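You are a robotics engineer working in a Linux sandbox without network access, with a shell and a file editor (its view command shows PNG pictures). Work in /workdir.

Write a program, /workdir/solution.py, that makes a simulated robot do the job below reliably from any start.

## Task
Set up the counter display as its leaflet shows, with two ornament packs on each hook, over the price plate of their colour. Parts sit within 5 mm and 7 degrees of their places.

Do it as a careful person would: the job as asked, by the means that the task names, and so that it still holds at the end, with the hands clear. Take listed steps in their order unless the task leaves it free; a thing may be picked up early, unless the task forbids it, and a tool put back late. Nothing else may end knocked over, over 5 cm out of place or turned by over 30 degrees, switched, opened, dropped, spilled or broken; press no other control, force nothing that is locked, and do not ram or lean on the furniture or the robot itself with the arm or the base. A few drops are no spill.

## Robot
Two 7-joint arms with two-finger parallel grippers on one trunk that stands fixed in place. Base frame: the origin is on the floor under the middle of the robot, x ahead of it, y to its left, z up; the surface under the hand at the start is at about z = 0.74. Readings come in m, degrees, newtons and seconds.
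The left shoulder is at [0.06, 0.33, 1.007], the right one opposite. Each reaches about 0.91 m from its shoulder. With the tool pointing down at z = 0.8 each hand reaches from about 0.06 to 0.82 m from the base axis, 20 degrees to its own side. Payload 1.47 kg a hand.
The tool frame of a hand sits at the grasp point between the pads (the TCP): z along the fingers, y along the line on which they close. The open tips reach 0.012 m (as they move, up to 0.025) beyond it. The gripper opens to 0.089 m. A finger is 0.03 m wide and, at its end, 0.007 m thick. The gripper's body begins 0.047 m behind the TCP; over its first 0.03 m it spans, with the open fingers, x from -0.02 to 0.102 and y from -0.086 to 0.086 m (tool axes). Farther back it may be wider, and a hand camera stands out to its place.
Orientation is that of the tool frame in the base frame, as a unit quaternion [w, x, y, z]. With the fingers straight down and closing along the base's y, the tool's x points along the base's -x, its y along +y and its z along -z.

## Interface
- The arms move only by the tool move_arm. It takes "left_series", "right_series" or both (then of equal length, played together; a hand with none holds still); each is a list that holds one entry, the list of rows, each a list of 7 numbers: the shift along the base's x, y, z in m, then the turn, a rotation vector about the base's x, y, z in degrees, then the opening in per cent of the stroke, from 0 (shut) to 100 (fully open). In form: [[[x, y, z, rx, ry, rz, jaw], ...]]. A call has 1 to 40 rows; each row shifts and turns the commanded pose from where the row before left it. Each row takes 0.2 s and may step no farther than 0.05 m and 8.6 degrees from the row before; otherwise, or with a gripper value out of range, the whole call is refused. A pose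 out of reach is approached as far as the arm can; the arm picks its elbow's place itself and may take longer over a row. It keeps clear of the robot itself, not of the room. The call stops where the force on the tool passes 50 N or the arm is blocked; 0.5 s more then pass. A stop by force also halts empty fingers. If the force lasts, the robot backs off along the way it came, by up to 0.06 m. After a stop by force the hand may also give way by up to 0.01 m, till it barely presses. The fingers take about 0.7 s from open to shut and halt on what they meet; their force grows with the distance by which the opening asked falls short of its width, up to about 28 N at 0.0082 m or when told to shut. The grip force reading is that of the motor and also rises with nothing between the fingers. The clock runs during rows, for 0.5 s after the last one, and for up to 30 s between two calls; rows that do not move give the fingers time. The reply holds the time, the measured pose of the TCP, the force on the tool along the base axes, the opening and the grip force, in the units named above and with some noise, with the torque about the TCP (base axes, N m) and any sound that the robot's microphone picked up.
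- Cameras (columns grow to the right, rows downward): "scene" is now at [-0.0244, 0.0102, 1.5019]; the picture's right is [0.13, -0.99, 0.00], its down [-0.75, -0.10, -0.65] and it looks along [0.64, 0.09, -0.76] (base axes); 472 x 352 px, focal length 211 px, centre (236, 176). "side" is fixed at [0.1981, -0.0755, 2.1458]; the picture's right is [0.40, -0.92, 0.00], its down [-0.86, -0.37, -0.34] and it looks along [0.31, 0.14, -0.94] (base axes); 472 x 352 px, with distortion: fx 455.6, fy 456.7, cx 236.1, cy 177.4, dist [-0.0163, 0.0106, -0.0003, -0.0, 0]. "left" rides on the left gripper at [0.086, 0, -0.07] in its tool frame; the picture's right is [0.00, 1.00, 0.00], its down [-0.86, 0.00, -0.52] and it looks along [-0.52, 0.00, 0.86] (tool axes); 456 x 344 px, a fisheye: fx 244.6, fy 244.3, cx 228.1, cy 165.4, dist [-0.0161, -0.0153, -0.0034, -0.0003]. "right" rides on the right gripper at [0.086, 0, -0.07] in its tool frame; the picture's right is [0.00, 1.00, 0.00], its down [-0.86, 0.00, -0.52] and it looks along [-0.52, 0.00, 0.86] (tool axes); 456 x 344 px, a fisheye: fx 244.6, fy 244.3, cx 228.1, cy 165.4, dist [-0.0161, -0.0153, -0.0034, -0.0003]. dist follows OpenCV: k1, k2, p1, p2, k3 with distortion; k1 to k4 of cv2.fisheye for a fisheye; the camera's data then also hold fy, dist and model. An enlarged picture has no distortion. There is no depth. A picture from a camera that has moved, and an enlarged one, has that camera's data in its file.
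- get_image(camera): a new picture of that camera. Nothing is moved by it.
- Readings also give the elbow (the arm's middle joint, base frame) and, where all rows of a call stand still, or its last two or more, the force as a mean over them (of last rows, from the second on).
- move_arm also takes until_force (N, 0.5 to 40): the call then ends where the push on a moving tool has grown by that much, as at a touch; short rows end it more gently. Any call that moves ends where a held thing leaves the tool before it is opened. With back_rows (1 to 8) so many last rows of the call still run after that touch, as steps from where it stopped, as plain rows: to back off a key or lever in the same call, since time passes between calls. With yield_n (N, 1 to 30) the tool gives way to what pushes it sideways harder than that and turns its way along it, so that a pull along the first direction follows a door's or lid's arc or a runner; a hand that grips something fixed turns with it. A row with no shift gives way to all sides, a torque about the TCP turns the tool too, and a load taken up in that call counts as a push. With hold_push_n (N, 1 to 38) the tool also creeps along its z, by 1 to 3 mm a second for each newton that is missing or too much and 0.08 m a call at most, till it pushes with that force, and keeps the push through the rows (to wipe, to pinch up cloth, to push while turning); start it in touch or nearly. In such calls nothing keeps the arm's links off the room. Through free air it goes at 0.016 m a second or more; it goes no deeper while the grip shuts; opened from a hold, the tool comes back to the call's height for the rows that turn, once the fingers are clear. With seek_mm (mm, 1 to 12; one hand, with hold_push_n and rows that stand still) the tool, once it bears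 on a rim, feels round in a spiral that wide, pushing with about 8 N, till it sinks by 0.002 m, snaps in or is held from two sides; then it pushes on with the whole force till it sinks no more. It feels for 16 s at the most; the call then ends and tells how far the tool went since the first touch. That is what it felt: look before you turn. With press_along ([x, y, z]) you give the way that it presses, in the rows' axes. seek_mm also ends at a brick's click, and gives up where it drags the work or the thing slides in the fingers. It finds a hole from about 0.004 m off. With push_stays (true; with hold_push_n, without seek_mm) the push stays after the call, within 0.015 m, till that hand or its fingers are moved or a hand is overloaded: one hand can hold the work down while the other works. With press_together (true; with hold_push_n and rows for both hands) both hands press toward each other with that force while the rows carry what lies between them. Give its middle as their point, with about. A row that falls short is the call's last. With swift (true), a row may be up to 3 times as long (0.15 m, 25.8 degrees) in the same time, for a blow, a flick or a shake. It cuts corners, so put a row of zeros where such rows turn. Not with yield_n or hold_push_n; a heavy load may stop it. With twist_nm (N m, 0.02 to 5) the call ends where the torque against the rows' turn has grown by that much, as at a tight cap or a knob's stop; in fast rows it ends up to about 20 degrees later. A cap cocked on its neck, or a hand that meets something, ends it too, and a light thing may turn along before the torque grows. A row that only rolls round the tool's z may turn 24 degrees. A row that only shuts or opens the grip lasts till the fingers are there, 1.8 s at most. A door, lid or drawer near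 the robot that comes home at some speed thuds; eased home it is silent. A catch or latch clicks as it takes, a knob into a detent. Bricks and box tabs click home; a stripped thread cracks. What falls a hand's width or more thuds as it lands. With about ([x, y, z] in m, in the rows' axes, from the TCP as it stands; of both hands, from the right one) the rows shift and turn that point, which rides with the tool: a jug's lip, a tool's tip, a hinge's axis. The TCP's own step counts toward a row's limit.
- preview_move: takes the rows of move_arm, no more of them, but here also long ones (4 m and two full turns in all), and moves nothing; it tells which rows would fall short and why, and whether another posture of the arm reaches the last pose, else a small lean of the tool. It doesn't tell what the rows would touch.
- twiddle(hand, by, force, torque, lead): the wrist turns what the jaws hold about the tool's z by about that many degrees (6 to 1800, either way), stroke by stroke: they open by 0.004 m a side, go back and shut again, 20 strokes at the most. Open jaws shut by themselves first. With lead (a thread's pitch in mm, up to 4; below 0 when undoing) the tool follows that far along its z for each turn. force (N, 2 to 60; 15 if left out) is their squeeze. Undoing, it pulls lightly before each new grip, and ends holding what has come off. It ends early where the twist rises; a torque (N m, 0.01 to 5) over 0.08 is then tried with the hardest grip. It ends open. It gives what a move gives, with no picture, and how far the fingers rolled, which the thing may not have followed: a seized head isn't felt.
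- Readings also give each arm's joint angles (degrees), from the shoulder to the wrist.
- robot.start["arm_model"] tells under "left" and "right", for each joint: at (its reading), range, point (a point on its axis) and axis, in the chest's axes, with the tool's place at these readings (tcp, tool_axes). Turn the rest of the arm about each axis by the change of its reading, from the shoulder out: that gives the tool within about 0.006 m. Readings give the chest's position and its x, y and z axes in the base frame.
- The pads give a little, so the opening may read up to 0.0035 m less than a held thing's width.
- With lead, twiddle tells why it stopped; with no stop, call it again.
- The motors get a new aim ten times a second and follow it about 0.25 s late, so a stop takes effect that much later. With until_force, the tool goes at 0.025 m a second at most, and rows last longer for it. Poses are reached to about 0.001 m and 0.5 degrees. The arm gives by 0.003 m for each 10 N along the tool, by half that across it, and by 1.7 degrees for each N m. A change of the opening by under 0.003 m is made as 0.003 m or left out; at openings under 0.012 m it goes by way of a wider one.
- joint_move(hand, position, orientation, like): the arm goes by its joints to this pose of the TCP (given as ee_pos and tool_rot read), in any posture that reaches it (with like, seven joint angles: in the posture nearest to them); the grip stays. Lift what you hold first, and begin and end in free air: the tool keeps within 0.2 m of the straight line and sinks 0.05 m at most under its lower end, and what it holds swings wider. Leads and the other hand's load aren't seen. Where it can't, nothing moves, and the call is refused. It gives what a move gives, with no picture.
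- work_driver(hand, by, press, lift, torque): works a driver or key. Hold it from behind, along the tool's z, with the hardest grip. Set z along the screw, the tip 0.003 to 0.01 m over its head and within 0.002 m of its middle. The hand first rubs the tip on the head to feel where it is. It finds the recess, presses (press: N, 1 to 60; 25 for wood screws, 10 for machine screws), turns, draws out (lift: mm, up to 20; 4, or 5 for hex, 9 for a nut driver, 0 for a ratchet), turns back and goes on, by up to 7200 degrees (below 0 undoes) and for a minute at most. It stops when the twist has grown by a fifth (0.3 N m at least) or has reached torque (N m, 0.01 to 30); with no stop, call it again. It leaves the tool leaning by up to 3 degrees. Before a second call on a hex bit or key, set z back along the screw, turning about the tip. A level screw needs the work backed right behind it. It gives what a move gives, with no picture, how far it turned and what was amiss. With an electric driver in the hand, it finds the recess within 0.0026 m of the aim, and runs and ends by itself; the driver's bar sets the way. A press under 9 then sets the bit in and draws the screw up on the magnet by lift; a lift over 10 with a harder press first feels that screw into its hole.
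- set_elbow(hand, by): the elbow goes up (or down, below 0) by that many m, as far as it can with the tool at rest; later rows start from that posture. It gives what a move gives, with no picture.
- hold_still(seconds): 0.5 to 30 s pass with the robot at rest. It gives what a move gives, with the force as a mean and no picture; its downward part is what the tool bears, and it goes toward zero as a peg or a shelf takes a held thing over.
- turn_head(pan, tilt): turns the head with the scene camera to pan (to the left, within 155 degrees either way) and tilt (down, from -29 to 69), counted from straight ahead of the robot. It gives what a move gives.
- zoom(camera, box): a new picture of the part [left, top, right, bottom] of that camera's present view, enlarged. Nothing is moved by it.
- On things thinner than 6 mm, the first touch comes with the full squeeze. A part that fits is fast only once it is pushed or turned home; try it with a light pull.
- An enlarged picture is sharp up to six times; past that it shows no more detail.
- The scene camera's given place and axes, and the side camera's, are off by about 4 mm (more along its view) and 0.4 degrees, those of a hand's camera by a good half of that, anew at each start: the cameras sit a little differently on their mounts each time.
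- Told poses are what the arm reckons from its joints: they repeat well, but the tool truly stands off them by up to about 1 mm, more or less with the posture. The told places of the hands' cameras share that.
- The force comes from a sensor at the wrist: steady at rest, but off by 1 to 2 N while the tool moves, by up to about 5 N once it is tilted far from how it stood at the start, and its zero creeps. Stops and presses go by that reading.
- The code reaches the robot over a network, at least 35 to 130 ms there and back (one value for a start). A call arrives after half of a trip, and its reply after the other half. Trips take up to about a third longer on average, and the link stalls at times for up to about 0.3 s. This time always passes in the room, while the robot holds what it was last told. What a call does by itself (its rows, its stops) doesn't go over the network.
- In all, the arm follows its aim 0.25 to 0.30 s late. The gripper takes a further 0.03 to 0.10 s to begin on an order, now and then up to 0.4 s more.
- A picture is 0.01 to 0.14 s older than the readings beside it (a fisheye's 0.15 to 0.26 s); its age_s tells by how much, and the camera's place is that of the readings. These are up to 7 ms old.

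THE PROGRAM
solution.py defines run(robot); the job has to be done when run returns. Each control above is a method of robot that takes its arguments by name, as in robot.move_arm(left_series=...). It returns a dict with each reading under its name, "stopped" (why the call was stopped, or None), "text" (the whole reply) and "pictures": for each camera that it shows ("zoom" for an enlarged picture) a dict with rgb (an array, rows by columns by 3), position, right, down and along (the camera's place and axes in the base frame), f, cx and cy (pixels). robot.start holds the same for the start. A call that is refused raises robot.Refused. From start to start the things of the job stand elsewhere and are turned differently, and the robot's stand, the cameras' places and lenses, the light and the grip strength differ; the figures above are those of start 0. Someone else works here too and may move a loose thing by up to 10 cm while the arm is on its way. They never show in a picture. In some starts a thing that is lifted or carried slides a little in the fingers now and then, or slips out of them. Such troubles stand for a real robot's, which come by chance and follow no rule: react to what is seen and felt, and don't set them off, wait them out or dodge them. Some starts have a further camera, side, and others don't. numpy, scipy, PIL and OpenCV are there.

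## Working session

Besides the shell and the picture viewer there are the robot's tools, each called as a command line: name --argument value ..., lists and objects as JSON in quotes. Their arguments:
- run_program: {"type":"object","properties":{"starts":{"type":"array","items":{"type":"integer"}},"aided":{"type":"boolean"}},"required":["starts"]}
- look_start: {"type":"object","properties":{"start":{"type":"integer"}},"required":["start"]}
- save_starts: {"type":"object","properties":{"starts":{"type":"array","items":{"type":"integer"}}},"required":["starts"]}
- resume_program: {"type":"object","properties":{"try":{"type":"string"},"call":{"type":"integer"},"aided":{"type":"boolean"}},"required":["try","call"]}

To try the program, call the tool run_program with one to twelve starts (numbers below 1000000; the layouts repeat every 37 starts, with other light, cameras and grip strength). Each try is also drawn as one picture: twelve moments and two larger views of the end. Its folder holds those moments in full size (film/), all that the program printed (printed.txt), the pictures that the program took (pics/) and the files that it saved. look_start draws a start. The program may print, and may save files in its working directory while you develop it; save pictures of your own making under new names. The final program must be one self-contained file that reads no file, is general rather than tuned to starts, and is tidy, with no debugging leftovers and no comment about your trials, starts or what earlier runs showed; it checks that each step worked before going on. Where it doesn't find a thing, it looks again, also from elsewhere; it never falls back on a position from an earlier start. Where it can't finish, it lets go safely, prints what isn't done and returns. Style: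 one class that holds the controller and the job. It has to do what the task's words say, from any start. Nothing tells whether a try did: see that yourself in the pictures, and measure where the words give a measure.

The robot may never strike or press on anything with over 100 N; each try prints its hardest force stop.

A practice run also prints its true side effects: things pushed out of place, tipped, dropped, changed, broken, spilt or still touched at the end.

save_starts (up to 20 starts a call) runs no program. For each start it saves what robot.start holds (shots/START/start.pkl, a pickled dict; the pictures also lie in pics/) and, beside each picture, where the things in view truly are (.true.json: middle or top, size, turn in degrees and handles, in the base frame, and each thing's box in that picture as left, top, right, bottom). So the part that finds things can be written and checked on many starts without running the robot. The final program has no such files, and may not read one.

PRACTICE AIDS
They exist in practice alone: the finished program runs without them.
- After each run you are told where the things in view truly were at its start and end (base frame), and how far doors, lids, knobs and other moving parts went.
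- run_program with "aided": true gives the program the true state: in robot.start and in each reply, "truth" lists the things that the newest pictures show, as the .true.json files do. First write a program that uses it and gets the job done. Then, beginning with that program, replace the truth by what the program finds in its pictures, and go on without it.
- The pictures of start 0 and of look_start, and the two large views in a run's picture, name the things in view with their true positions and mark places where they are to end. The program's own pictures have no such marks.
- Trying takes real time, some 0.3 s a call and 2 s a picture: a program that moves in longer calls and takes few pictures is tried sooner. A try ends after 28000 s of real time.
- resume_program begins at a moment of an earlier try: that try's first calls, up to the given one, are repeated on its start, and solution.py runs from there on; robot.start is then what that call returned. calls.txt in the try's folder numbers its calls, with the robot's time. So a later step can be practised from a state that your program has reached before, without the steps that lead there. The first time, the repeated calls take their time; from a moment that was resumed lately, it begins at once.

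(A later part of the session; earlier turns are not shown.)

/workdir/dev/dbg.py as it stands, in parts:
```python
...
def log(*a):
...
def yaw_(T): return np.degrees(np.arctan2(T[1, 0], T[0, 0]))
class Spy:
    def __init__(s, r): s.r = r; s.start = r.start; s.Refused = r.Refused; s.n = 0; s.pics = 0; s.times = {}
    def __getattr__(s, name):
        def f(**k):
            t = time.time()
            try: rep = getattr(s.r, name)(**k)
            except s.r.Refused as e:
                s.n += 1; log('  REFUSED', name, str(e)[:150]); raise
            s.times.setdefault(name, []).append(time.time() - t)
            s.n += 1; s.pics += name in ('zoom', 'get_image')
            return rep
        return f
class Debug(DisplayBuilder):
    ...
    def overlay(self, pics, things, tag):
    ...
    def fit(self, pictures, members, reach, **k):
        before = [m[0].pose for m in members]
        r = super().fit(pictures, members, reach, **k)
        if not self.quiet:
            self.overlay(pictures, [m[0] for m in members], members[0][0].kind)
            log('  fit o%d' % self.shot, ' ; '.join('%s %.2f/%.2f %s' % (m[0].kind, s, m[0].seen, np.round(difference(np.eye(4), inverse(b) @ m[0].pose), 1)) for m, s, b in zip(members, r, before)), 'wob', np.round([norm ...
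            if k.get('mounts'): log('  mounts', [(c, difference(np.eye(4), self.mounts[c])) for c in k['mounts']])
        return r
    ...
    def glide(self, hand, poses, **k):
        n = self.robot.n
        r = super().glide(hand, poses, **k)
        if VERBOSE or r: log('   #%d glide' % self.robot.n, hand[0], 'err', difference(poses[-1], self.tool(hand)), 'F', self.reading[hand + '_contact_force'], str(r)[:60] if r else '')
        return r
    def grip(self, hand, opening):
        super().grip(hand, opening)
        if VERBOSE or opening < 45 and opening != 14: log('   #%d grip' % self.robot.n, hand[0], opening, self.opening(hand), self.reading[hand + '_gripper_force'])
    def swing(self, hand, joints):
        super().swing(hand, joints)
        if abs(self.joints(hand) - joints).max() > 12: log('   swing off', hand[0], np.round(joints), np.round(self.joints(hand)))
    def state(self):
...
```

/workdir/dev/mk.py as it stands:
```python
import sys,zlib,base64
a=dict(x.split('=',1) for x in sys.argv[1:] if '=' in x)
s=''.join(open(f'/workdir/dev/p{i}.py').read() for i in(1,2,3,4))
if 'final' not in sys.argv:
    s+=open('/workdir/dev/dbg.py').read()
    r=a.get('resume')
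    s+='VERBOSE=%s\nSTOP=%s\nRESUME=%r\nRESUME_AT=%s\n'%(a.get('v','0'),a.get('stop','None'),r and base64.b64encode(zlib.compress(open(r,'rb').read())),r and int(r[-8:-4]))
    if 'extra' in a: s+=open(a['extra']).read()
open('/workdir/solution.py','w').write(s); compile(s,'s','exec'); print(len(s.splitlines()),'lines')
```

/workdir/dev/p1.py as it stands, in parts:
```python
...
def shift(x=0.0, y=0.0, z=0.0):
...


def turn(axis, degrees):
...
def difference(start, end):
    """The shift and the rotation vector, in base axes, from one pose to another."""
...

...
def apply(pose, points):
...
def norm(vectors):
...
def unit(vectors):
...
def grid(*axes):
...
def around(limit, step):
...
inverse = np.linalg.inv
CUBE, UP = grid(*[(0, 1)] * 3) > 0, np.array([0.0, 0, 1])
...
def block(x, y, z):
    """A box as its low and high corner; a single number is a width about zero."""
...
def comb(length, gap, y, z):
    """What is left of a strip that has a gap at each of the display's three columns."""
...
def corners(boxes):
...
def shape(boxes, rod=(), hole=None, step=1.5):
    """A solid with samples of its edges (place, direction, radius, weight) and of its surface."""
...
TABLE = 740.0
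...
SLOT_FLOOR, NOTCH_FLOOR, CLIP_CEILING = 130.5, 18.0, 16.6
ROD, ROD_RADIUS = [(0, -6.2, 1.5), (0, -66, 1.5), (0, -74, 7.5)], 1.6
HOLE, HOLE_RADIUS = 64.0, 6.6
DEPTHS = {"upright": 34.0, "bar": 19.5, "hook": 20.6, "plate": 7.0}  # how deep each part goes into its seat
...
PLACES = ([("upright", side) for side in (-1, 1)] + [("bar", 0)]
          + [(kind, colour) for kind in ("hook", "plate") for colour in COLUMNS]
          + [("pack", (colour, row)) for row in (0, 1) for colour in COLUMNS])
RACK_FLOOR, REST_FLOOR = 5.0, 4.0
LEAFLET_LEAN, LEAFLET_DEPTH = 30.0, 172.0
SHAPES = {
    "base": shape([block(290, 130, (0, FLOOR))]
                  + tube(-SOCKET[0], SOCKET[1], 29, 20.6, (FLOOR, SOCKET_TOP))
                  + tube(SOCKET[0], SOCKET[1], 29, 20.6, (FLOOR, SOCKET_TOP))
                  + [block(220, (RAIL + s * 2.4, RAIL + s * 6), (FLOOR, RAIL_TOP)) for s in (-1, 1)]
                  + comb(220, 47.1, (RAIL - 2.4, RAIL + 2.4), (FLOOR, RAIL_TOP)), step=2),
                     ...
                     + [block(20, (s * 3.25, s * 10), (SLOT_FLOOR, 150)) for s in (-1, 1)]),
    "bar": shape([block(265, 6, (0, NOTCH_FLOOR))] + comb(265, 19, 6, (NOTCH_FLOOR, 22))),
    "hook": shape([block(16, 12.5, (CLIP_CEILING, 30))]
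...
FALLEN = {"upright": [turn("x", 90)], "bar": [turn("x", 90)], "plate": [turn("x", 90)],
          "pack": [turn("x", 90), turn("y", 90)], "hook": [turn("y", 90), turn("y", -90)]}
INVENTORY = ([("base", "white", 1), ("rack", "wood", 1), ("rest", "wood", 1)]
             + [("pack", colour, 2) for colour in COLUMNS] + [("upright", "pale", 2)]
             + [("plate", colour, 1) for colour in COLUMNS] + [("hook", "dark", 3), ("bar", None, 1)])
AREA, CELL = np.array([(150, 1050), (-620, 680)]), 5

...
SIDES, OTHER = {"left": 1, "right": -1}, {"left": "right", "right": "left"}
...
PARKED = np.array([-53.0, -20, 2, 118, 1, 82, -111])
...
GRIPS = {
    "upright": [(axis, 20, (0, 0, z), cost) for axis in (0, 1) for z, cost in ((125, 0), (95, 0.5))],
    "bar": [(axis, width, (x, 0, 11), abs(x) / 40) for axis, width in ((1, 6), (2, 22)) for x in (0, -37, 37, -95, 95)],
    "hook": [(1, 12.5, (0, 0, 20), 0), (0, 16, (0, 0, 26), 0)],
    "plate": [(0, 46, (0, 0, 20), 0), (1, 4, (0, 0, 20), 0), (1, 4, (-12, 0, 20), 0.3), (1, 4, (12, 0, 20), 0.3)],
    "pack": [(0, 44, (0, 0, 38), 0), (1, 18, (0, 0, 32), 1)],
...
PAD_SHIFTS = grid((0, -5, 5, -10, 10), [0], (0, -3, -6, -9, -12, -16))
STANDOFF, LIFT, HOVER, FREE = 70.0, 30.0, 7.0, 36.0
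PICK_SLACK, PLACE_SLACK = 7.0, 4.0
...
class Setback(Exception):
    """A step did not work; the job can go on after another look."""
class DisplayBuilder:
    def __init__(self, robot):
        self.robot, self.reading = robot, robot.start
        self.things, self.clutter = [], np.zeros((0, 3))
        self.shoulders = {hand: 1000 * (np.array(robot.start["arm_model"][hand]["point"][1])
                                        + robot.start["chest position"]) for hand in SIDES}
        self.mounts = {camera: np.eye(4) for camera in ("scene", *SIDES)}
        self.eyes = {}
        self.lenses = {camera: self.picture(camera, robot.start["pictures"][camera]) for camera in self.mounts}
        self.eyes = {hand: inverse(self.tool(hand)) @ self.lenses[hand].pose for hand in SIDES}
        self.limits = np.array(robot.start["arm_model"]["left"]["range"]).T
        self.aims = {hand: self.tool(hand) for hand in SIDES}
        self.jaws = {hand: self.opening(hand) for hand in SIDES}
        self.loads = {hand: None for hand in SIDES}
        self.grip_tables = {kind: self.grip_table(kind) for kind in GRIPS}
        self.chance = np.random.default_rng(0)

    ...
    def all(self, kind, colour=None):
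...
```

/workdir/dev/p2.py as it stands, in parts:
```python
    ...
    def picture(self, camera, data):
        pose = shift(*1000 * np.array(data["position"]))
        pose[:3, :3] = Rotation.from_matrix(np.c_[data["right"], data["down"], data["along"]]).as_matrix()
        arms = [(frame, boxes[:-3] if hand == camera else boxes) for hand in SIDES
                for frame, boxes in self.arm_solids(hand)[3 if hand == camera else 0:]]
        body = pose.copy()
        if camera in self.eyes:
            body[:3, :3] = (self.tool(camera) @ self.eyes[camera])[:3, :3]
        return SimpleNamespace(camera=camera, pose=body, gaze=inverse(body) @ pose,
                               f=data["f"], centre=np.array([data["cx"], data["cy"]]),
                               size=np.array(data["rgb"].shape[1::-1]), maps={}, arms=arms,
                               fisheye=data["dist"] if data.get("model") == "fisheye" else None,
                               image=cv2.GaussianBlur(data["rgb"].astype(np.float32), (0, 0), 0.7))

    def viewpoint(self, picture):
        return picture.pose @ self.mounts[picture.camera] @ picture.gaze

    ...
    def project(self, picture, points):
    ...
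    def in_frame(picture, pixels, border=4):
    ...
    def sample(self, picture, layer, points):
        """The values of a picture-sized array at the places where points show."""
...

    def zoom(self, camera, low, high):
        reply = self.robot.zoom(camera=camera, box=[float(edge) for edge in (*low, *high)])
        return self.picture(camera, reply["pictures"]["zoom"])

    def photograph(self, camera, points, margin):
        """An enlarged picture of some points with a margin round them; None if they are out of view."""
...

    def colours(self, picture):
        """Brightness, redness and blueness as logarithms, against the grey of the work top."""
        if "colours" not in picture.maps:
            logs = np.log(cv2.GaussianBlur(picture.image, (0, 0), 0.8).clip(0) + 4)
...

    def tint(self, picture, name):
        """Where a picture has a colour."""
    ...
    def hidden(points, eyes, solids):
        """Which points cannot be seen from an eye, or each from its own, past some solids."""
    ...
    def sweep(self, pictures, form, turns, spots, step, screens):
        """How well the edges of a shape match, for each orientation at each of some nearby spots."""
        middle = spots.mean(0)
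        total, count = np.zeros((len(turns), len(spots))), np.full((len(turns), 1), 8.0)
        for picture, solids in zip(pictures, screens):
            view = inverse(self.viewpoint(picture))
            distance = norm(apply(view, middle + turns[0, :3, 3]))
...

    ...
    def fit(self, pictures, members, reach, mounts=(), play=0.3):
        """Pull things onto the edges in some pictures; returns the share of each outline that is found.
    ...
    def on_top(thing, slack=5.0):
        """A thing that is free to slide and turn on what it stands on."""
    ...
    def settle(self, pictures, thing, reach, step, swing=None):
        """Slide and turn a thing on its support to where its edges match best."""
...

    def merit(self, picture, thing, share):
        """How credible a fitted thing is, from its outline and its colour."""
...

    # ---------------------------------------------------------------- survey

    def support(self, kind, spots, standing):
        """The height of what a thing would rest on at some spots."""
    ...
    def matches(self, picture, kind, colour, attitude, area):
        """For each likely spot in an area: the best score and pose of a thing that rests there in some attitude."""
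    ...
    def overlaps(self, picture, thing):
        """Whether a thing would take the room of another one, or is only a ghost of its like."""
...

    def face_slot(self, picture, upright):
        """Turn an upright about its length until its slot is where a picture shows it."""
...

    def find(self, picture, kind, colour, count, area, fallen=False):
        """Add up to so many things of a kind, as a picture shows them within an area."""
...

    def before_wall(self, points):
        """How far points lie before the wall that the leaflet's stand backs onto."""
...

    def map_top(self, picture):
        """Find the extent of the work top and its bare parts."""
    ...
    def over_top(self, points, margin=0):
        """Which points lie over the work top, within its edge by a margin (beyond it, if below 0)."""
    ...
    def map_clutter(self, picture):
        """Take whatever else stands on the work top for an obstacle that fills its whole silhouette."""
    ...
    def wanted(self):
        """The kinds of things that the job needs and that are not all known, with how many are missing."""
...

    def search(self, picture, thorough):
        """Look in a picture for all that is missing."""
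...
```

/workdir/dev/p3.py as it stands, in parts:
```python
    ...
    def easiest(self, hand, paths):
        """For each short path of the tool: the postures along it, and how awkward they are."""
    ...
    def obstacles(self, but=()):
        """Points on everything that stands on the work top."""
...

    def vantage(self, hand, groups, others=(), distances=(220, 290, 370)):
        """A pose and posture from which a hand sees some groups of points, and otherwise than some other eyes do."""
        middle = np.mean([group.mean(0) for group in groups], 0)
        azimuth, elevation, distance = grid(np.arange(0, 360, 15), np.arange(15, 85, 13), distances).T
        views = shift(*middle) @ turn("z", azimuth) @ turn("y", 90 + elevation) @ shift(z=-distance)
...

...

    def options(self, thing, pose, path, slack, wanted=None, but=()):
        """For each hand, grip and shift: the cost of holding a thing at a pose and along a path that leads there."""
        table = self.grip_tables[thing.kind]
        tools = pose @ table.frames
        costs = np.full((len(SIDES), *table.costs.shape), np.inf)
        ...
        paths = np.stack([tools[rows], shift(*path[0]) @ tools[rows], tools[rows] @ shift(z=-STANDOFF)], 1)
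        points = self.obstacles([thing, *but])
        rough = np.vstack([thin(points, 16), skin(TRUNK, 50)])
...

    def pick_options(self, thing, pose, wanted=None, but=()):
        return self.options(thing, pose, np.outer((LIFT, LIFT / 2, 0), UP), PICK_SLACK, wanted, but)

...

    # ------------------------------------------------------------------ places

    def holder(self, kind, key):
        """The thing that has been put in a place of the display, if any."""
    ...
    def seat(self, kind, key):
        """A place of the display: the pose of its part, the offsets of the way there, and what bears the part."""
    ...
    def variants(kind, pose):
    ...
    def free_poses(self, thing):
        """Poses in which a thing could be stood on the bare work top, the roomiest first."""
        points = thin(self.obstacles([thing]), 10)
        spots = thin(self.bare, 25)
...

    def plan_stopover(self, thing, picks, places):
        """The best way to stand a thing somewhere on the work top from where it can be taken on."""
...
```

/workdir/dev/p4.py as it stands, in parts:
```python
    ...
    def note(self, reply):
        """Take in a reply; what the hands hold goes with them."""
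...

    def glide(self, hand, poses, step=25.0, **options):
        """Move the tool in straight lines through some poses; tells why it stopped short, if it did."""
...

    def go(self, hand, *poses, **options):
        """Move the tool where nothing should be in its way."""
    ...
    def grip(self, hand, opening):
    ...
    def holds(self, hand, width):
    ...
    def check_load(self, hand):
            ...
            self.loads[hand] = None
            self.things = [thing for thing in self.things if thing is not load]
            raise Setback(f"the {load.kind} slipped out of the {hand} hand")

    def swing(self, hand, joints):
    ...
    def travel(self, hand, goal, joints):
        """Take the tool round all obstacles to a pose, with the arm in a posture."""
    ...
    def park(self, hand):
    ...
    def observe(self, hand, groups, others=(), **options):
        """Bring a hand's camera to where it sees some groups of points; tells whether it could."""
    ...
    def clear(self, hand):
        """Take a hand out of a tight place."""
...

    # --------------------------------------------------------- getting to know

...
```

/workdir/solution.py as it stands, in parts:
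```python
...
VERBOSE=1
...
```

View /workdir/v/a.png

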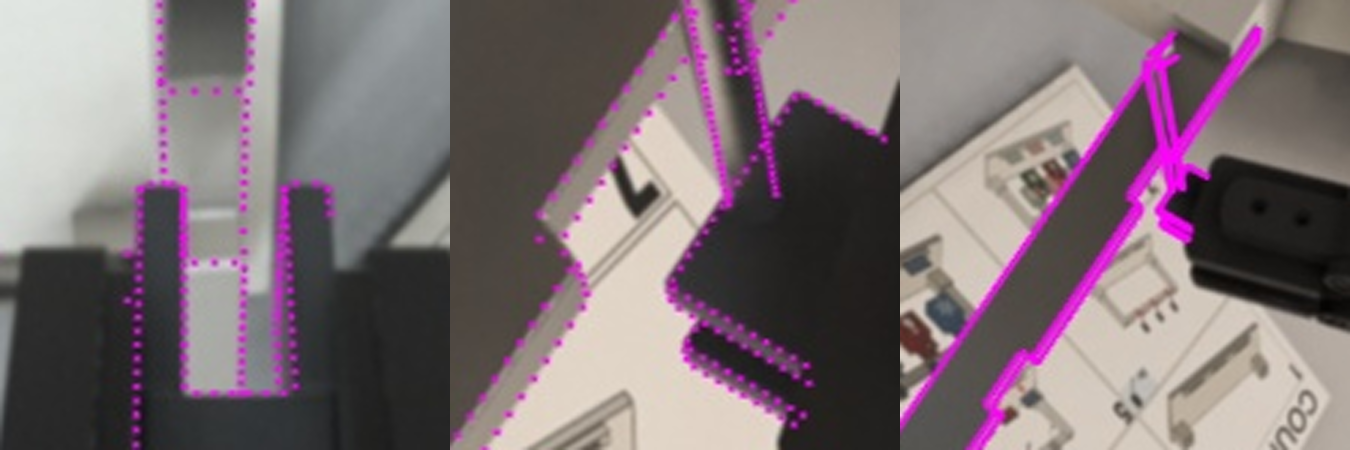

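```bash
cd /workdir/dev; python3 - <<'E'
s=open('p2.py').read()
def rep(a,b,c=1):
    global s
    assert a in s,a
    s=s.replace(a,b,c)
def cut(a,b,new):
    global s
    i=s.index(a); j=s.index(b,i) if b else len(s); s=s[:i]+new+s[j:]
rep('''        body = pose.copy()
        if camera in self.eyes:
            body[:3, :3] = (self.tool(camera) @ self.eyes[camera])[:3, :3]
        return SimpleNamespace(camera=camera, pose=body, gaze=inverse(body) @ pose,
                               f=data["f"],''','''        return SimpleNamespace(camera=camera, pose=pose, f=data["f"],''')
rep(" @ picture.gaze","")
cut("    def zoom(self","    def colours(",'''    def photograph(self, camera, points, margin=0.0):
        """An enlarged picture of some points with a margin round them; None if they are out of view."""
        lens = self.lens(camera)
        pixels = self.project(lens, points)
        pad = margin * lens.f / norm(points - lens.pose[:3, 3]).min()
        low, high = (pixels.min(0) - pad).clip(0, lens.size), (pixels.max(0) + pad).clip(0, lens.size)
        if (high - low).min() < 8:
            return None
        half = np.minimum(np.maximum(high - low, lens.size / 6) if camera == "scene"
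                          else max(*(high - low), lens.size[0] / 6), lens.size) / 2
        middle = ((low + high) / 2).clip(half, lens.size - half)
        box = np.r_[middle - half, middle + half].tolist()
        return self.picture(camera, self.robot.zoom(camera=camera, box=box)["pictures"]["zoom"])

    def mosaic(self, camera, low, high, tiles):
        """A wide, sharp picture put together from enlarged ones, between two slopes of the line of sight."""
        view = self.viewpoint(self.lens(camera))

        def tile(low, high):
            return self.photograph(camera, apply(view, 500 * grid(*np.linspace(low, high, 3).T, [1])))

        def spread(picture):
            scale = whole.f / picture.f
            warp = np.c_[scale * np.eye(2), whole.centre - 0.5 - scale * (picture.centre - 0.5)]
            return cv2.warpAffine(picture.image, warp, tuple(map(int, whole.size)), flags=cv2.INTER_CUBIC,
                                  borderMode=cv2.BORDER_REPLICATE)

        coarse = tile(low, high)
        whole, cell = SimpleNamespace(**vars(coarse)), (high - low) / tiles
        whole.f = 450 / cell[0]
        width, height = np.rint(cell * whole.f).astype(int)
        whole.centre, whole.size = -low * whole.f, np.multiply((width, height), tiles)
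        whole.image = spread(coarse)
        for column, row in product(*map(range, tiles)):
            area = np.s_[row * height:(row + 1) * height, column * width:(column + 1) * width]
            part = spread(tile(low + cell * (column, row), low + cell * (column + 1, row + 1)))[area]
            exposure = cv2.GaussianBlur(whole.image[area], (0, 0), 30) / (cv2.GaussianBlur(part, (0, 0), 30) + 0.1)
            whole.image[area] = (part * exposure).clip(0, 255)
        return whole

    def panorama(self):
        """The whole work top, as the scene camera shows it."""
        self.note(self.robot.turn_head(pan=3, tilt=48))
        lens = self.lenses["scene"] = self.picture("scene", self.robot.get_image(camera="scene")["pictures"]["scene"])
        rim = [(x, s * y, z) for x, y, z in ((190, 440, TABLE), (450, 590, TABLE), (950, 590, 1020)) for s in (-1, 1)]
        slopes = (self.project(lens, rim).clip(0, lens.size) - lens.centre) / lens.f
        return self.mosaic("scene", slopes.min(0), slopes.max(0), (3, 3))

''')
rep('''        for picture, solids in zip(pictures, screens):
            view''','''        for picture, solids in zip(pictures, screens):
            view''')
cut("    def merit(","    # ---------------------------------------------------------------- survey",'''    def merit(self, pictures, thing, share):
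        """How credible a fitted thing is, from its outline and its colour."""
        form, tinted = thing.shape, []
        points = apply(thing.pose, form.faces)
        inner = apply(thing.pose, form.faces - np.sign(form.faces - form.boxes[0].mean(0)))
        for picture in pictures:
            seen = self.in_frame(picture, self.project(picture, points))
            seen &= ~self.hidden(points, self.viewpoint(picture)[:3, 3],
                                 self.screens(picture, [thing]) + [(thing.pose, form.boxes)])
            tinted += list(self.sample(picture, self.tint(picture, thing.colour), inner[seen]))
        thing.why = (round(share, 2), round(sum(tinted) / (len(tinted) + 1), 2), round(thing.seen, 2))
        return share * min(1, sum(tinted) / (len(tinted) + 1) / 0.3) * min(1, thing.seen / 0.2)

    def showing(self, pictures, thing):
        """Those of some pictures that have a thing in their frame."""
        points = apply(thing.pose, thing.shape.edges[:60, :3])
        return [picture for picture in pictures if self.in_frame(picture, self.project(picture, points)).mean() > 0.3]

    def recognise(self, pictures, thing, reach, swing=None):
        """Match a thing near its pose, on what it rests on; tells how credible the match is."""
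        pictures, thing.seen = self.showing(pictures, thing), 0
        if not pictures:
            return 0.0
        self.settle(pictures, thing, reach, 2.0, swing)
        return self.merit(pictures, thing, self.fit(pictures, [self.on_top(thing)], 3, play=0.8)[0])

''')
cut("    def face_slot(","    def before_wall(",'''    def face_slot(self, pictures, upright):
        """Turn an upright about its length until its slot is where the pictures show it."""
        edges = upright.shape.edges
        form = SimpleNamespace(boxes=upright.shape.boxes, edges=edges[edges[:, 2] > SLOT_FLOOR - 1])
        turns, spots = upright.pose @ turn("z", np.arange(0, 360, 90)), grid(*[around(2.4, 0.8)] * 3)
        scores = sum(self.sweep([picture], form, turns, spots, 0.8, [self.screens(picture, [upright])]).max(1)
                     for picture in self.showing(pictures, upright))
        upright.pose = turns[np.argmax(scores)]

    def find(self, source, pictures, kind, colour, count, area, fallen=False):
        """Add up to so many things of a kind that one picture suggests within an area and all pictures bear out."""
        attitudes = [turn("x", -LEAFLET_LEAN)] if kind == "leaflet" else [np.eye(4)] + FALLEN.get(kind, []) * fallen
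        candidates = []
        for attitude in attitudes:
            taken = np.full((1, 3), np.inf)
            for _, pose, spot in sorted(self.matches(source, kind, colour, attitude, area), key=lambda p: -p[0])[:1500]:
                thing = SimpleNamespace(kind=kind, colour=colour, shape=SHAPES[kind], pose=pose, place=None)
                if len(taken) <= 2 + 3 * count and norm(taken - spot).min() > 11 and not self.overlaps(source, thing):
                    taken = np.vstack([taken, spot])
                    candidates.append((self.recognise(pictures, thing, 8), thing))
        for merit, thing in sorted(candidates, key=lambda candidate: -candidate[0]):
            if count and merit > CREDIBLE and not self.overlaps(source, thing):
                if kind == "upright":
                    self.face_slot(pictures, thing)
                thing.why += ([round(float(c[0]), 2) for c in candidates],)
                self.things.append(thing)
                count -= 1

''')
cut("    def search(",None,'''    def search(self, pictures, thorough):
        """Look for all that is missing: where it is kept, or anywhere and in any attitude."""
        for kind, colour, count in INVENTORY:
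            def area(spots):
                near = self.over_top(spots, -60 if thorough else 0) & (self.before_wall(spots) > 0)
                racked = self.support(kind, spots, True) == TABLE + RACK_FLOOR
                return near & racked if kind in ("upright", "plate") and not thorough else near

            for source in pictures:
                if len(self.all(kind, colour)) < count:
                    self.find(source, pictures, kind, colour, count - len(self.all(kind, colour)), area, thorough)
''')
open('p2.py','w').write(s)

s=open('p1.py').read()
rep("        self.eyes = {}\n","")
rep("(0, -74, 7.5)]","(0, -73, 7.5)]")
rep('''[block(265, 6, (0, NOTCH_FLOOR))] + comb(265, 19, 6,''','''[block(265, 6, (0, NOTCH_FLOOR))] + comb(263, 19.2, 6,''')
rep("AREA, CELL =","CREDIBLE = 0.55  # the share of a thing's outline that has to show\nAREA, CELL =")
open('p1.py','w').write(s)

s=open('p3.py').read()
rep('''    def options(self, thing, pose, path, slack, wanted=None, but=()):
        """For each hand, grip and shift: the cost of holding a thing at a pose and along a path that leads there."""
        table = self.grip_tables[thing.kind]
''','''    def options(self, thing, pose, path, slack, wanted=None, table=None):
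        """For each hand, grip and shift: the cost of holding a thing at a pose and along a path that leads there."""
        table = table or self.grip_tables[thing.kind]
''')
rep("self.obstacles([thing, *but])","self.obstacles([thing])")
cut("    def pick_options(","    # ------------------------------------------------------------------ places",'''    def takings(self, thing, pose=None, wanted=None):
        """The ways to have a thing in a hand: as it is held now, or picked up from a pose."""
        if pose is None and any(thing is load for load in self.loads.values()):
            costs = np.full((len(SIDES), 1, len(PAD_SHIFTS)), np.inf)
            costs[[thing is self.loads[hand] for hand in SIDES], 0, 0] = 0
            table = SimpleNamespace(frames=inverse(thing.grip)[None], widths=[thing.width], costs=[0])
        else:
            table, path = self.grip_tables[thing.kind], np.outer((LIFT, LIFT / 2, 0), UP)
            costs = self.options(thing, thing.pose if pose is None else pose, path, PICK_SLACK, wanted)
        return SimpleNamespace(thing=thing, table=table, costs=costs)

    def plan(self, takings, pose, path):
        """The cheapest way to take a thing and bring it to a pose, or to one that looks the same."""
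        thing, table, picks = takings.thing, takings.table, takings.costs
        targets = self.variants(thing.kind, pose)
        costs = np.array([picks + self.options(thing, target, path, PLACE_SLACK, picks, table) for target in targets])
        t, h, row, k = np.unravel_index(costs.argmin(), costs.shape)
        return SimpleNamespace(cost=costs.min(), thing=thing, hand=list(SIDES)[h], variant=t, target=targets[t],
                               frame=table.frames[row] @ shift(*PAD_SHIFTS[k]), width=table.widths[row])

''')
cut("    def plan_stopover(",None,'''    def plan_stopover(self, takings, pose, path):
        """The best way to stand a thing somewhere on the work top from where it can be taken on to a pose."""
        thing, best = takings.thing, SimpleNamespace(cost=np.inf)
        places = [self.options(thing, target, path, PLACE_SLACK) for target in self.variants(thing.kind, pose)]
        for number, stop in enumerate(self.free_poses(thing)):
            if best.cost < 7 + number / 3:
                break
            plan = self.plan(takings, stop, np.outer((15, 0), UP))
            if plan.cost < best.cost:
                plan.cost += min((self.takings(thing, stop, costs).costs + costs).min() for costs in places)
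                best = min(best, plan, key=lambda option: option.cost)
        return best

    def loose(self, kind, key):
        """The parts that could go to a place."""
        colour = key if kind == "plate" else key[0] if kind == "pack" else None
        return [thing for thing in self.all(kind, colour) if thing.place is None]

    def plan_ahead(self):
        """A stopover for a part that the growing display would put out of reach, if there is such a part."""
        real = list(self.things)
        now = {id(thing): self.takings(thing) for thing in real if thing.kind in GRIPS and thing.place is None}
        try:
            for kind, key in PLACES:
                if not self.holder(kind, key):
                    pose, path, _ = self.seat(kind, key)
                    for part in self.loose(kind, key):
                        if self.takings(part).costs.min() > max(5, now[id(part)].costs.min() + 1):
                            plan = self.plan_stopover(now[id(part)], pose, path)
                            if np.isfinite(plan.cost):
                                return plan
                    self.things.append(SimpleNamespace(kind=kind, colour=None, shape=SHAPES[kind], pose=pose, place=key))
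        finally:
            self.things = real
''')
open('p3.py','w').write(s)

s=open('p4.py').read()
cut("    # --------------------------------------------------------- getting to know",None,'''    # ---------------------------------------------------------------- surveying

    def get_bearings(self):
        """Find the work top and the base, learn from the base how the cameras truly sit, and find the rest."""
        for hand in SIDES:
            self.swing(hand, PARKED)
        self.things, panorama = [], self.panorama()
        self.find(panorama, [panorama], "leaflet", "white", 1, lambda spots: spots[:, 0] > 450)
        if self.things:
            self.map_top(panorama)
            self.find(panorama, [panorama], "base", "white", 1, self.over_top)
        if len(self.things) < 2:
            raise Setback("the leaflet or the base is not found")
        leaflet, base = self.things
        self.clutter = grid(np.arange(*AREA[0], 25), np.arange(*AREA[1], 25), [TABLE + 160])
        close_ups, overviews = [], []
        for hand in SIDES:
            eyes = []
            for _ in range(3):
                if self.observe(hand, [apply(base.pose, base.shape.cloud)], eyes, distances=(290, 340, 400)):
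                    close_ups.append(self.photograph(hand, apply(base.pose, corners(base.shape.boxes)), 25))
                    eyes.append(close_ups[-1].pose[:3, 3])
            overviews += self.overviews(hand)
        self.settle(close_ups, base, 24, 2)
        self.fit(close_ups, [self.on_top(base)], 12, mounts=tuple(SIDES))
        self.fit([panorama], [self.on_top(base, 0)], 25, mounts=("scene",))
        self.recognise([panorama], leaflet, 20)
        self.map_top(panorama)
        self.search([panorama, *overviews], False)
        self.fit([panorama, *overviews, *close_ups], [self.on_top(thing) for thing in self.things[1:]], 3,
                 mounts=tuple(self.mounts))
        self.map_clutter(panorama)
        self.look_further([panorama, *overviews])

    def overviews(self, hand, others=()):
        """Wide pictures from above of the near and the far part of a hand's half of the work top."""
        spots = grid(np.arange(*AREA[0], 40), np.arange(*AREA[1], 40), [TABLE + 10])
        spots = spots[self.over_top(spots, 20)]
        spots = spots[SIDES[hand] * (spots[:, 1] - self.all("base")[0].pose[1, 3]) > -40]
        pictures = []
        for part in np.array_split(spots, 2):
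            if self.observe(hand, [part], others, distances=(450, 520), lowest=54):
                pictures.append(self.mosaic(hand, np.array([-0.8, -0.72]), np.array([0.8, 0.3]), (3, 2)))
        self.park(hand)
        return pictures

    def look_further(self, pictures):
        """While a part is missing, look harder, and then from elsewhere."""
        for hand in (None, *SIDES, *SIDES):
            if not any(kind in GRIPS or kind == "base" for kind, _, _ in self.wanted()):
                return
            if hand:
                eyes = [picture.pose[:3, 3] for picture in pictures if picture.camera == hand]
                pictures = [pictures[0], *self.overviews(hand, eyes), *pictures[1:3]]
            self.search(pictures, True)

    def take_stock(self):
        """See that all is where it was; find again what is not."""
        for hand in SIDES:
            self.park(hand)
        pictures = [self.panorama()]
        self.check_loose(pictures, self.things[1:])
        self.search(pictures, False)
        self.look_further(pictures)

    def check_loose(self, pictures, things):
        """Forget those of some things that are not in the display and no longer show; tells whether all do."""
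        gone = []
        for thing in things:
            if thing.place is None and not any(thing is load for load in self.loads.values()):
                pose, merit = thing.pose, self.recognise(pictures, thing, 4)
                if merit < CREDIBLE:
                    thing.pose = pose
                    gone += [thing] * bool(merit < 0.4 and thing.seen > 0.25)
        self.forget(*gone)
        return not gone

    def forget(self, *gone):
        self.things = [thing for thing in self.things if not any(thing is other for other in gone)]

    # -------------------------------------------------------- handling a part

    def look_at(self, hand, thing):
        """Measure a loose thing and its neighbours with the camera of the hand that is about to take it."""
        box = apply(thing.pose, corners(thing.shape.bulk))
        close_up, wide = self.photograph(hand, box, 22), self.photograph(hand, box, 90)
        if self.recognise([close_up], thing, 14, swing=12) < 0.5:
            self.forget(thing)
            raise Setback(f"the {thing.kind} is not where it was")
        if thing.kind == "upright":
            self.face_slot([close_up], thing)
        near = [other for other in self.things if other.kind in GRIPS and other is not thing
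                and norm(other.pose[:3, 3] - thing.pose[:3, 3]) < 130]
        if not self.check_loose([wide], near):
            raise Setback(f"something near the {thing.kind} has moved")

    def pick(self, plan):
        """Pick a part up, unless a close look shows that the plan no longer fits it."""
        hand, thing = plan.hand, plan.thing
        self.park(OTHER[hand])
        self.clear(hand)
        self.grip(hand, plan.width + 2 * PICK_SLACK)
        planned = thing.pose @ plan.frame
        stations = np.array([planned, shift(z=LIFT) @ planned, planned @ shift(z=-STANDOFF)])
        self.travel(hand, stations[2], self.easiest(hand, stations[None])[0][0, 2])
        self.look_at(hand, thing)
        tool = thing.pose @ plan.frame
        if norm(difference(planned, tool)) > 7:
            return
        self.go(hand, tool @ shift(z=15 - STANDOFF), tool, step=6, until_force=5)
        self.grip(hand, plan.width - 3 if thing.kind == "pack" else 0)
        if not self.holds(hand, plan.width):
            self.grip(hand, plan.width + 2 * PICK_SLACK)
            self.go(hand, tool @ shift(z=-STANDOFF), step=10)
            self.forget(thing)
            raise Setback(f"the {hand} hand missed the {thing.kind}")
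        thing.grip, thing.width, self.loads[hand] = inverse(self.tool(hand)) @ thing.pose, plan.width, thing
        thing.grip[1, 3] = inverse(plan.frame)[1, 3]
        self.go(hand, shift(z=LIFT) @ tool, step=5)

    def bring(self, hand, target, offset):
        """Carry a load to an offset from a pose."""
        tool = target @ inverse(self.loads[hand].grip)
        stations = np.array([tool, shift(*offset) @ tool, tool @ shift(z=-STANDOFF)])
        joints, cost = self.easiest(hand, stations[None])
        if np.isinf(cost[0]):
            raise Setback("the place is out of reach with this grip")
        if norm(difference(self.tool(hand), stations[1])) > 25:
            self.park(OTHER[hand])
            self.travel(hand, stations[1], joints[0, 1])
        else:
            self.go(hand, stations[1], step=4, until_force=5)

    def watch(self, hand, groups):
        """The cameras that see the work of a hand, with the other hand brought to look if it can be."""
        other = OTHER[hand]
        if abs(self.joints(other) - PARKED).max() > 15 or self.observe(other, groups, [self.lens(hand).pose[:3, 3]]):
            return hand, other
        return hand, "scene"

    def find_in_hand(self, hand, cameras):
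        """See how a load lies between the fingers, where it may have slid and turned."""
        load, tool = self.loads[hand], self.tool(hand)
        pictures = [self.photograph(camera, apply(load.pose, corners(load.shape.bulk)), 25) for camera in cameras]
        pictures = [picture for picture in pictures if picture]
        pivot = tool @ shift(z=12)
        turns = pivot @ turn("y", around(40, min(3.0, 110 / load.shape.radius))) @ inverse(pivot) @ load.pose
        moves = grid(around(20, 2), around(2, 2), around(20, 2))
        screens = [self.screens(picture, [load]) for picture in pictures]
        scores = self.sweep(pictures, load.shape, turns, moves @ tool[:3, :3].T, 2.5, screens)
        k, m = np.unravel_index(scores.argmax(), scores.shape)
        if scores.max() > 1.2 * scores[len(turns) // 2, norm(moves) < 3.5].max():
            load.pose = shift(*tool[:3, :3] @ (moves[m] * (1, 0, 1))) @ turns[k]
        share = self.fit(pictures, [(load, pivot, IN_HAND)], 4, play=1.0)[0]
        load.grip = inverse(tool) @ load.pose
        if share < 0.45:
            raise Setback(f"the {load.kind} does not show in the hand")

    def let_go(self, hand):
        load, self.loads[hand] = self.loads[hand], None
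        self.grip(hand, max(14, load.width + 2 * PLACE_SLACK))
        self.go(hand, self.aims[hand] @ shift(z=-STANDOFF), step=6, until_force=8)

    def stand(self, hand, target):
        """Stand a load on the work top."""
        load = self.loads[hand]
        self.bring(hand, target, 20 * UP)
        self.find_in_hand(hand, self.watch(hand, [apply(load.pose, load.shape.cloud)]))
        tool = target @ inverse(load.grip)
        self.go(hand, shift(z=10) @ tool, step=4, until_force=5)
        self.glide(hand, [shift(z=-3) @ tool], step=1.5, until_force=2.5)
        self.let_go(hand)
        load.pose = target
        self.look_at(hand, load)

    # ------------------------------------------------------------- assembling

    @staticmethod
    def play_of(thing):
        """A thing of the display with the freedom that it has in its place."""
        pivot, play = PLAY[thing.kind]
        return thing, thing.pose @ shift(z=pivot), play

    @staticmethod
    def joins(load, bearers):
        """Where a load will meet what bears it: for each joint, the points of both that tell most."""
        clouds = [apply(load.pose, load.shape.edges[:, :3]),
                  np.vstack([apply(thing.pose, thing.shape.edges[:, :3]) for thing in bearers])]
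        spots, radius = JOINS[load.kind]
        distances = [[norm(cloud - spot) for cloud in clouds] for spot in apply(load.pose, spots)]
        return [[cloud[far < far.min() + radius] for cloud, far in zip(clouds, pair)] for pair in distances]

    def measure(self, hand, bearers, cameras):
        """Measure a load against what is to bear it."""
        load, tool = self.loads[hand], self.tool(hand)
        whole = np.vstack([apply(thing.pose, corners(thing.shape.bulk)) for thing in (load, *bearers)])
        pictures = [self.photograph(camera, np.vstack(join), 10)
                    for join, camera in product(self.joins(load, bearers), cameras)]
        pictures = [picture for picture in pictures + [self.photograph(cameras[1], whole, 15)] if picture]
        members = [(load, tool @ shift(z=12), IN_HAND), *map(self.play_of, bearers)]
        shares = self.fit(pictures, members, 6, play=0.7)
        load.grip = inverse(tool) @ load.pose
        if shares.min() < 0.5:
            raise Setback(f"the {load.kind} and its place do not show as they should")

    def aim(self, plan, key, offset):
        """The pose of the tool that has its load at an offset from its place."""
        kind = plan.thing.kind
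        return shift(*offset) @ self.variants(kind, self.seat(kind, key)[0])[plan.variant] @ inverse(plan.thing.grip)

    def insert(self, plan, key):
        """Feel for the mouth of a seat, round where it was seen, and push the load home; tells whether it went."""
        hand, depth = plan.hand, DEPTHS[plan.thing.kind]
        seated, mouth = self.aim(plan, key, (0, 0, 0)), depth - 4 * (plan.thing.kind == "hook")
        for attempt in range(6):
            tool = shift(*self.chance.normal(0, 0.5 if attempt else 0, 2)) @ seated
            self.go(hand, shift(z=depth + 2) @ tool, step=4, until_force=6)
            self.glide(hand, [shift(z=-1.5) @ tool], step=1.5, until_force=2.5)
            if 1 < self.tool(hand)[2, 3] - seated[2, 3] < mouth - 2:
                self.glide(hand, [shift(z=-2) @ tool], step=1.5, until_force=8)
            short = self.tool(hand)[2, 3] - seated[2, 3]
            if short < 1.5:
                return True
            self.go(hand, shift(z=depth + (2 if attempt < 5 else HOVER) - short) @ self.aims[hand], step=4)
        return False

    def thread(self, plan, key):
        """Lead a pack along the rod of its hook; tells whether it went."""
        hand, stations = plan.hand, [self.aim(plan, key, offset) for offset in self.seat("pack", key)[1]]
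        if self.glide(hand, stations[:-1], step=3, until_force=2.5):
            passed = (self.tool(hand)[:3, 3] - stations[0][:3, 3]) @ unit(stations[-1][:3, 3] - stations[0][:3, 3])
            self.go(hand, *[pose for pose in stations[::-1] if norm((pose - stations[0])[:3, 3]) <= max(passed, 0)],
                    step=3)
            return False
        self.glide(hand, stations[-1:], step=1.5, until_force=2.5)
        return True

    def install(self, plan, key):
        """Bring the part that a hand holds into its place, and see that it sits there."""
        hand, thing = plan.hand, plan.thing
        _, path, bearers = self.seat(thing.kind, key)
        self.bring(hand, plan.target, path[0] + 6 * unit(path[0] - path[1]))
        cameras = self.watch(hand, [group for join in self.joins(thing, bearers) for group in join])
        held = thing.grip
        self.find_in_hand(hand, cameras)
        if norm(difference(inverse(held), inverse(thing.grip))) > 6:
            return
        for _ in range(4):
            self.go(hand, self.aim(plan, key, self.seat(thing.kind, key)[1][0]), step=4, until_force=5)
            self.note(self.robot.hold_still(seconds=0.5))
            self.measure(hand, bearers, cameras)
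            hover = self.aim(plan, key, self.seat(thing.kind, key)[1][0])
            if norm(difference(self.tool(hand), hover)) < 4 and (
                    self.thread(plan, key) if thing.kind == "pack" else self.insert(plan, key)):
                break
        else:
            raise Setback(f"the {thing.kind} does not go into its place")
        self.let_go(hand)
        thing.place = key
        self.check_placed([thing], bearers, cameras)

    def misfit(self, thing):
        """How far a part is from its place: the distance of its middle, and the angle."""
        errors = [difference(pose @ shift(*thing.shape.middle), thing.pose @ shift(*thing.shape.middle))
                  for pose in self.variants(thing.kind, self.seat(thing.kind, thing.place)[0])]
        error = min(errors, key=norm)
        return norm(error[:3]), norm(error[3:])

    def check_placed(self, things, bearers, cameras):
        points = np.vstack([apply(thing.pose, corners(thing.shape.bulk)) for thing in things])
        pictures = [picture for picture in (self.photograph(camera, points, 20) for camera in cameras) if picture]
        shares = self.fit(pictures, [self.play_of(part) for part in (*things, *bearers)], 5, play=0.7)
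        for thing, share in zip(things, shares):
            if share < 0.45:
                self.forget(thing)
                raise Setback(f"the {thing.kind} has not stayed in its place")

    # --------------------------------------------------------------------- job

    def fill(self, kind, key):
        """Take the next step towards filling a place of the display."""
        held = [load for load in self.loads.values() if load]
        takings = [self.takings(part) for part in held or self.loose(kind, key)]
        if not takings:
            raise Setback(f"no {kind} is found")
        pose, path, _ = self.seat(kind, key)
        plan = min((self.plan(option, pose, path) for option in takings), key=lambda option: option.cost)
        if plan.cost > (20 if held else 9):
            stopover = self.plan_stopover(min(takings, key=lambda option: option.costs.min()), pose, path)
            if stopover.cost < plan.cost:
                return self.move_aside(stopover)
        if np.isinf(plan.cost):
            raise Setback(f"there is no way to bring the {kind} to its place")
        if not held:
            self.pick(plan)
        if self.loads[plan.hand]:
            self.install(plan, key)

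    def move_aside(self, plan):
        if not self.loads[plan.hand]:
            self.pick(plan)
        if self.loads[plan.hand]:
            self.stand(plan.hand, plan.target)

    def open_places(self):
        return [place for place in PLACES if not self.holder(*place)]

    def run(self):
        self.get_bearings()
        setbacks, upset = 0, False
        while self.open_places() and setbacks < 6:
            try:
                if upset:
                    self.take_stock()
                upset = False
                plan = None if any(self.loads.values()) else self.plan_ahead()
                if plan:
                    self.move_aside(plan)
                else:
                    self.fill(*self.open_places()[0])
            except Setback as setback:
                print(setback)
                setbacks, upset = setbacks + 1, True
        for hand in SIDES:
            self.park(hand)


def run(robot):
    DisplayBuilder(robot).run()
''')
rep('''            self.things = [thing for thing in self.things if thing is not load]
''','''            self.forget(load)
''')
open('p4.py','w').write(s)

s=open('p3.py').read()
rep("others=(), distances=(220, 290, 370)):","others=(), distances=(220, 290, 370), lowest=15):")
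rep("np.arange(15, 85, 13)","np.arange(lowest, 85, 13)")
open('p3.py','w').write(s)
s=open('p1.py').read()
rep("RACK_FLOOR, REST_FLOOR =",'''# Where each part meets what bears it, and how far round that to look.
JOINS = {"upright": ([(0, 0, 0)], 22), "bar": ([(-128, 0, 0), (128, 0, 0)], 22), "hook": ([(0, 0, 0)], 24),
         "plate": ([(0, 0, 0)], 28), "pack": ([(0, 0, HOLE)], 70)}
# The height about which each part rocks in its place, and how far it may shift and turn there.
PLAY = {"base": (0, (1, 1, 0.1, 0.02, 0.02, 0.2)), "upright": (17, (0.5, 0.5, 0.2, 0.8, 0.8, 1.5)),
        "bar": (10, (1, 1.5, 0.4, 1.5, 0.2, 0.5)), "hook": (CLIP_CEILING, (2, 1.5, 0.8, 4, 2, 3)),
        "plate": (0, (1, 1, 0.5, 5, 1, 1.5)), "pack": (HOLE + HOLE_RADIUS, (2, 3, 2, 4, 4, 8))}
IN_HAND = (3, 0.6, 3, 0.7, 3, 0.7)
RACK_FLOOR, REST_FLOOR =''')
open('p1.py','w').write(s)

s=open('dbg.py').read()
cut("    def find(self","    def glide(",'''    def find(self, *a, **k):
        q, self.quiet = self.quiet, True
        try: return super().find(*a, **k)
        finally: self.quiet = q
    def check_loose(self, pictures, things):
        q, self.quiet = self.quiet, True
        try: r = super().check_loose(pictures, things)
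        finally: self.quiet = q
        gone = [t for t in things if not any(t is x for x in self.things)]
        if gone: self.overlay(pictures, things, 'search'); log('  gone o%d' % self.shot, [(t.kind, t.why) for t in gone])
        return r
    def search(self, pictures, thorough):
        pickle.dump((self.state(), [{**{k: v for k, v in vars(p).items() if k != 'maps'}, 'image': p.image.astype('u1')} for p in pictures]), open('search%04d_%d.pkl' % (self.robot.n, thorough), 'wb'))
        old = list(self.things); super().search(pictures, thorough); self.overlay(pictures, self.things, 'search')
        log('search o%d' % self.shot, thorough, 'missing', self.wanted(), 'weak', [(t.kind, np.round(t.pose[:3, 3]), *map(float, t.why[:3])) for t in self.things if not any(t is x for x in old) and (t.why[0] < .68 or len(old) > 5)])
    def check_placed(self, things, *a):
        super().check_placed(things, *a); log('  misfit', [(t.kind, np.round(self.misfit(t), 1)) for t in things])
    def take_stock(self):
        log('** #%d SETBACK' % self.robot.n, LAST[-1]); return super().take_stock()
    def move_aside(self, plan):
        log(' aside', plan.thing.kind, np.round(plan.target[:2, 3])); return super().move_aside(plan)
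''')
rep("class Spy:","LAST = []\ndef print(*a, _p=print):\n    LAST.append(str(a[0])); _p(*a)\nclass Spy:")
rep("        if VERBOSE or r: log(","        if r and not VERBOSE: log('   #%d stop %.1f' % (self.robot.n, norm(difference(poses[-1], self.tool(hand))[:3])), '' if 'force on the tool' in r else r[:80])\n        if VERBOSE: log(")
rep("if VERBOSE or opening < 45 and opening != 14:","if VERBOSE or opening in (0, 41, 15):")
rep("if abs(self.joints(hand) - joints).max() > 12:","if abs(self.joints(hand) - joints)[[1, 3, 5]].max() > 12:")
rep("            self.overlay(pictures, [m[0] for m in members], members[0][0].kind)\n","            self.overlay(pictures, [m[0] for m in members], members[0][0].kind)\n            if len(members) > 6: members = members[:1]\n")
open('dbg.py','w').write(s)
E
python3 mk.py
```

```text
1660 lines
```

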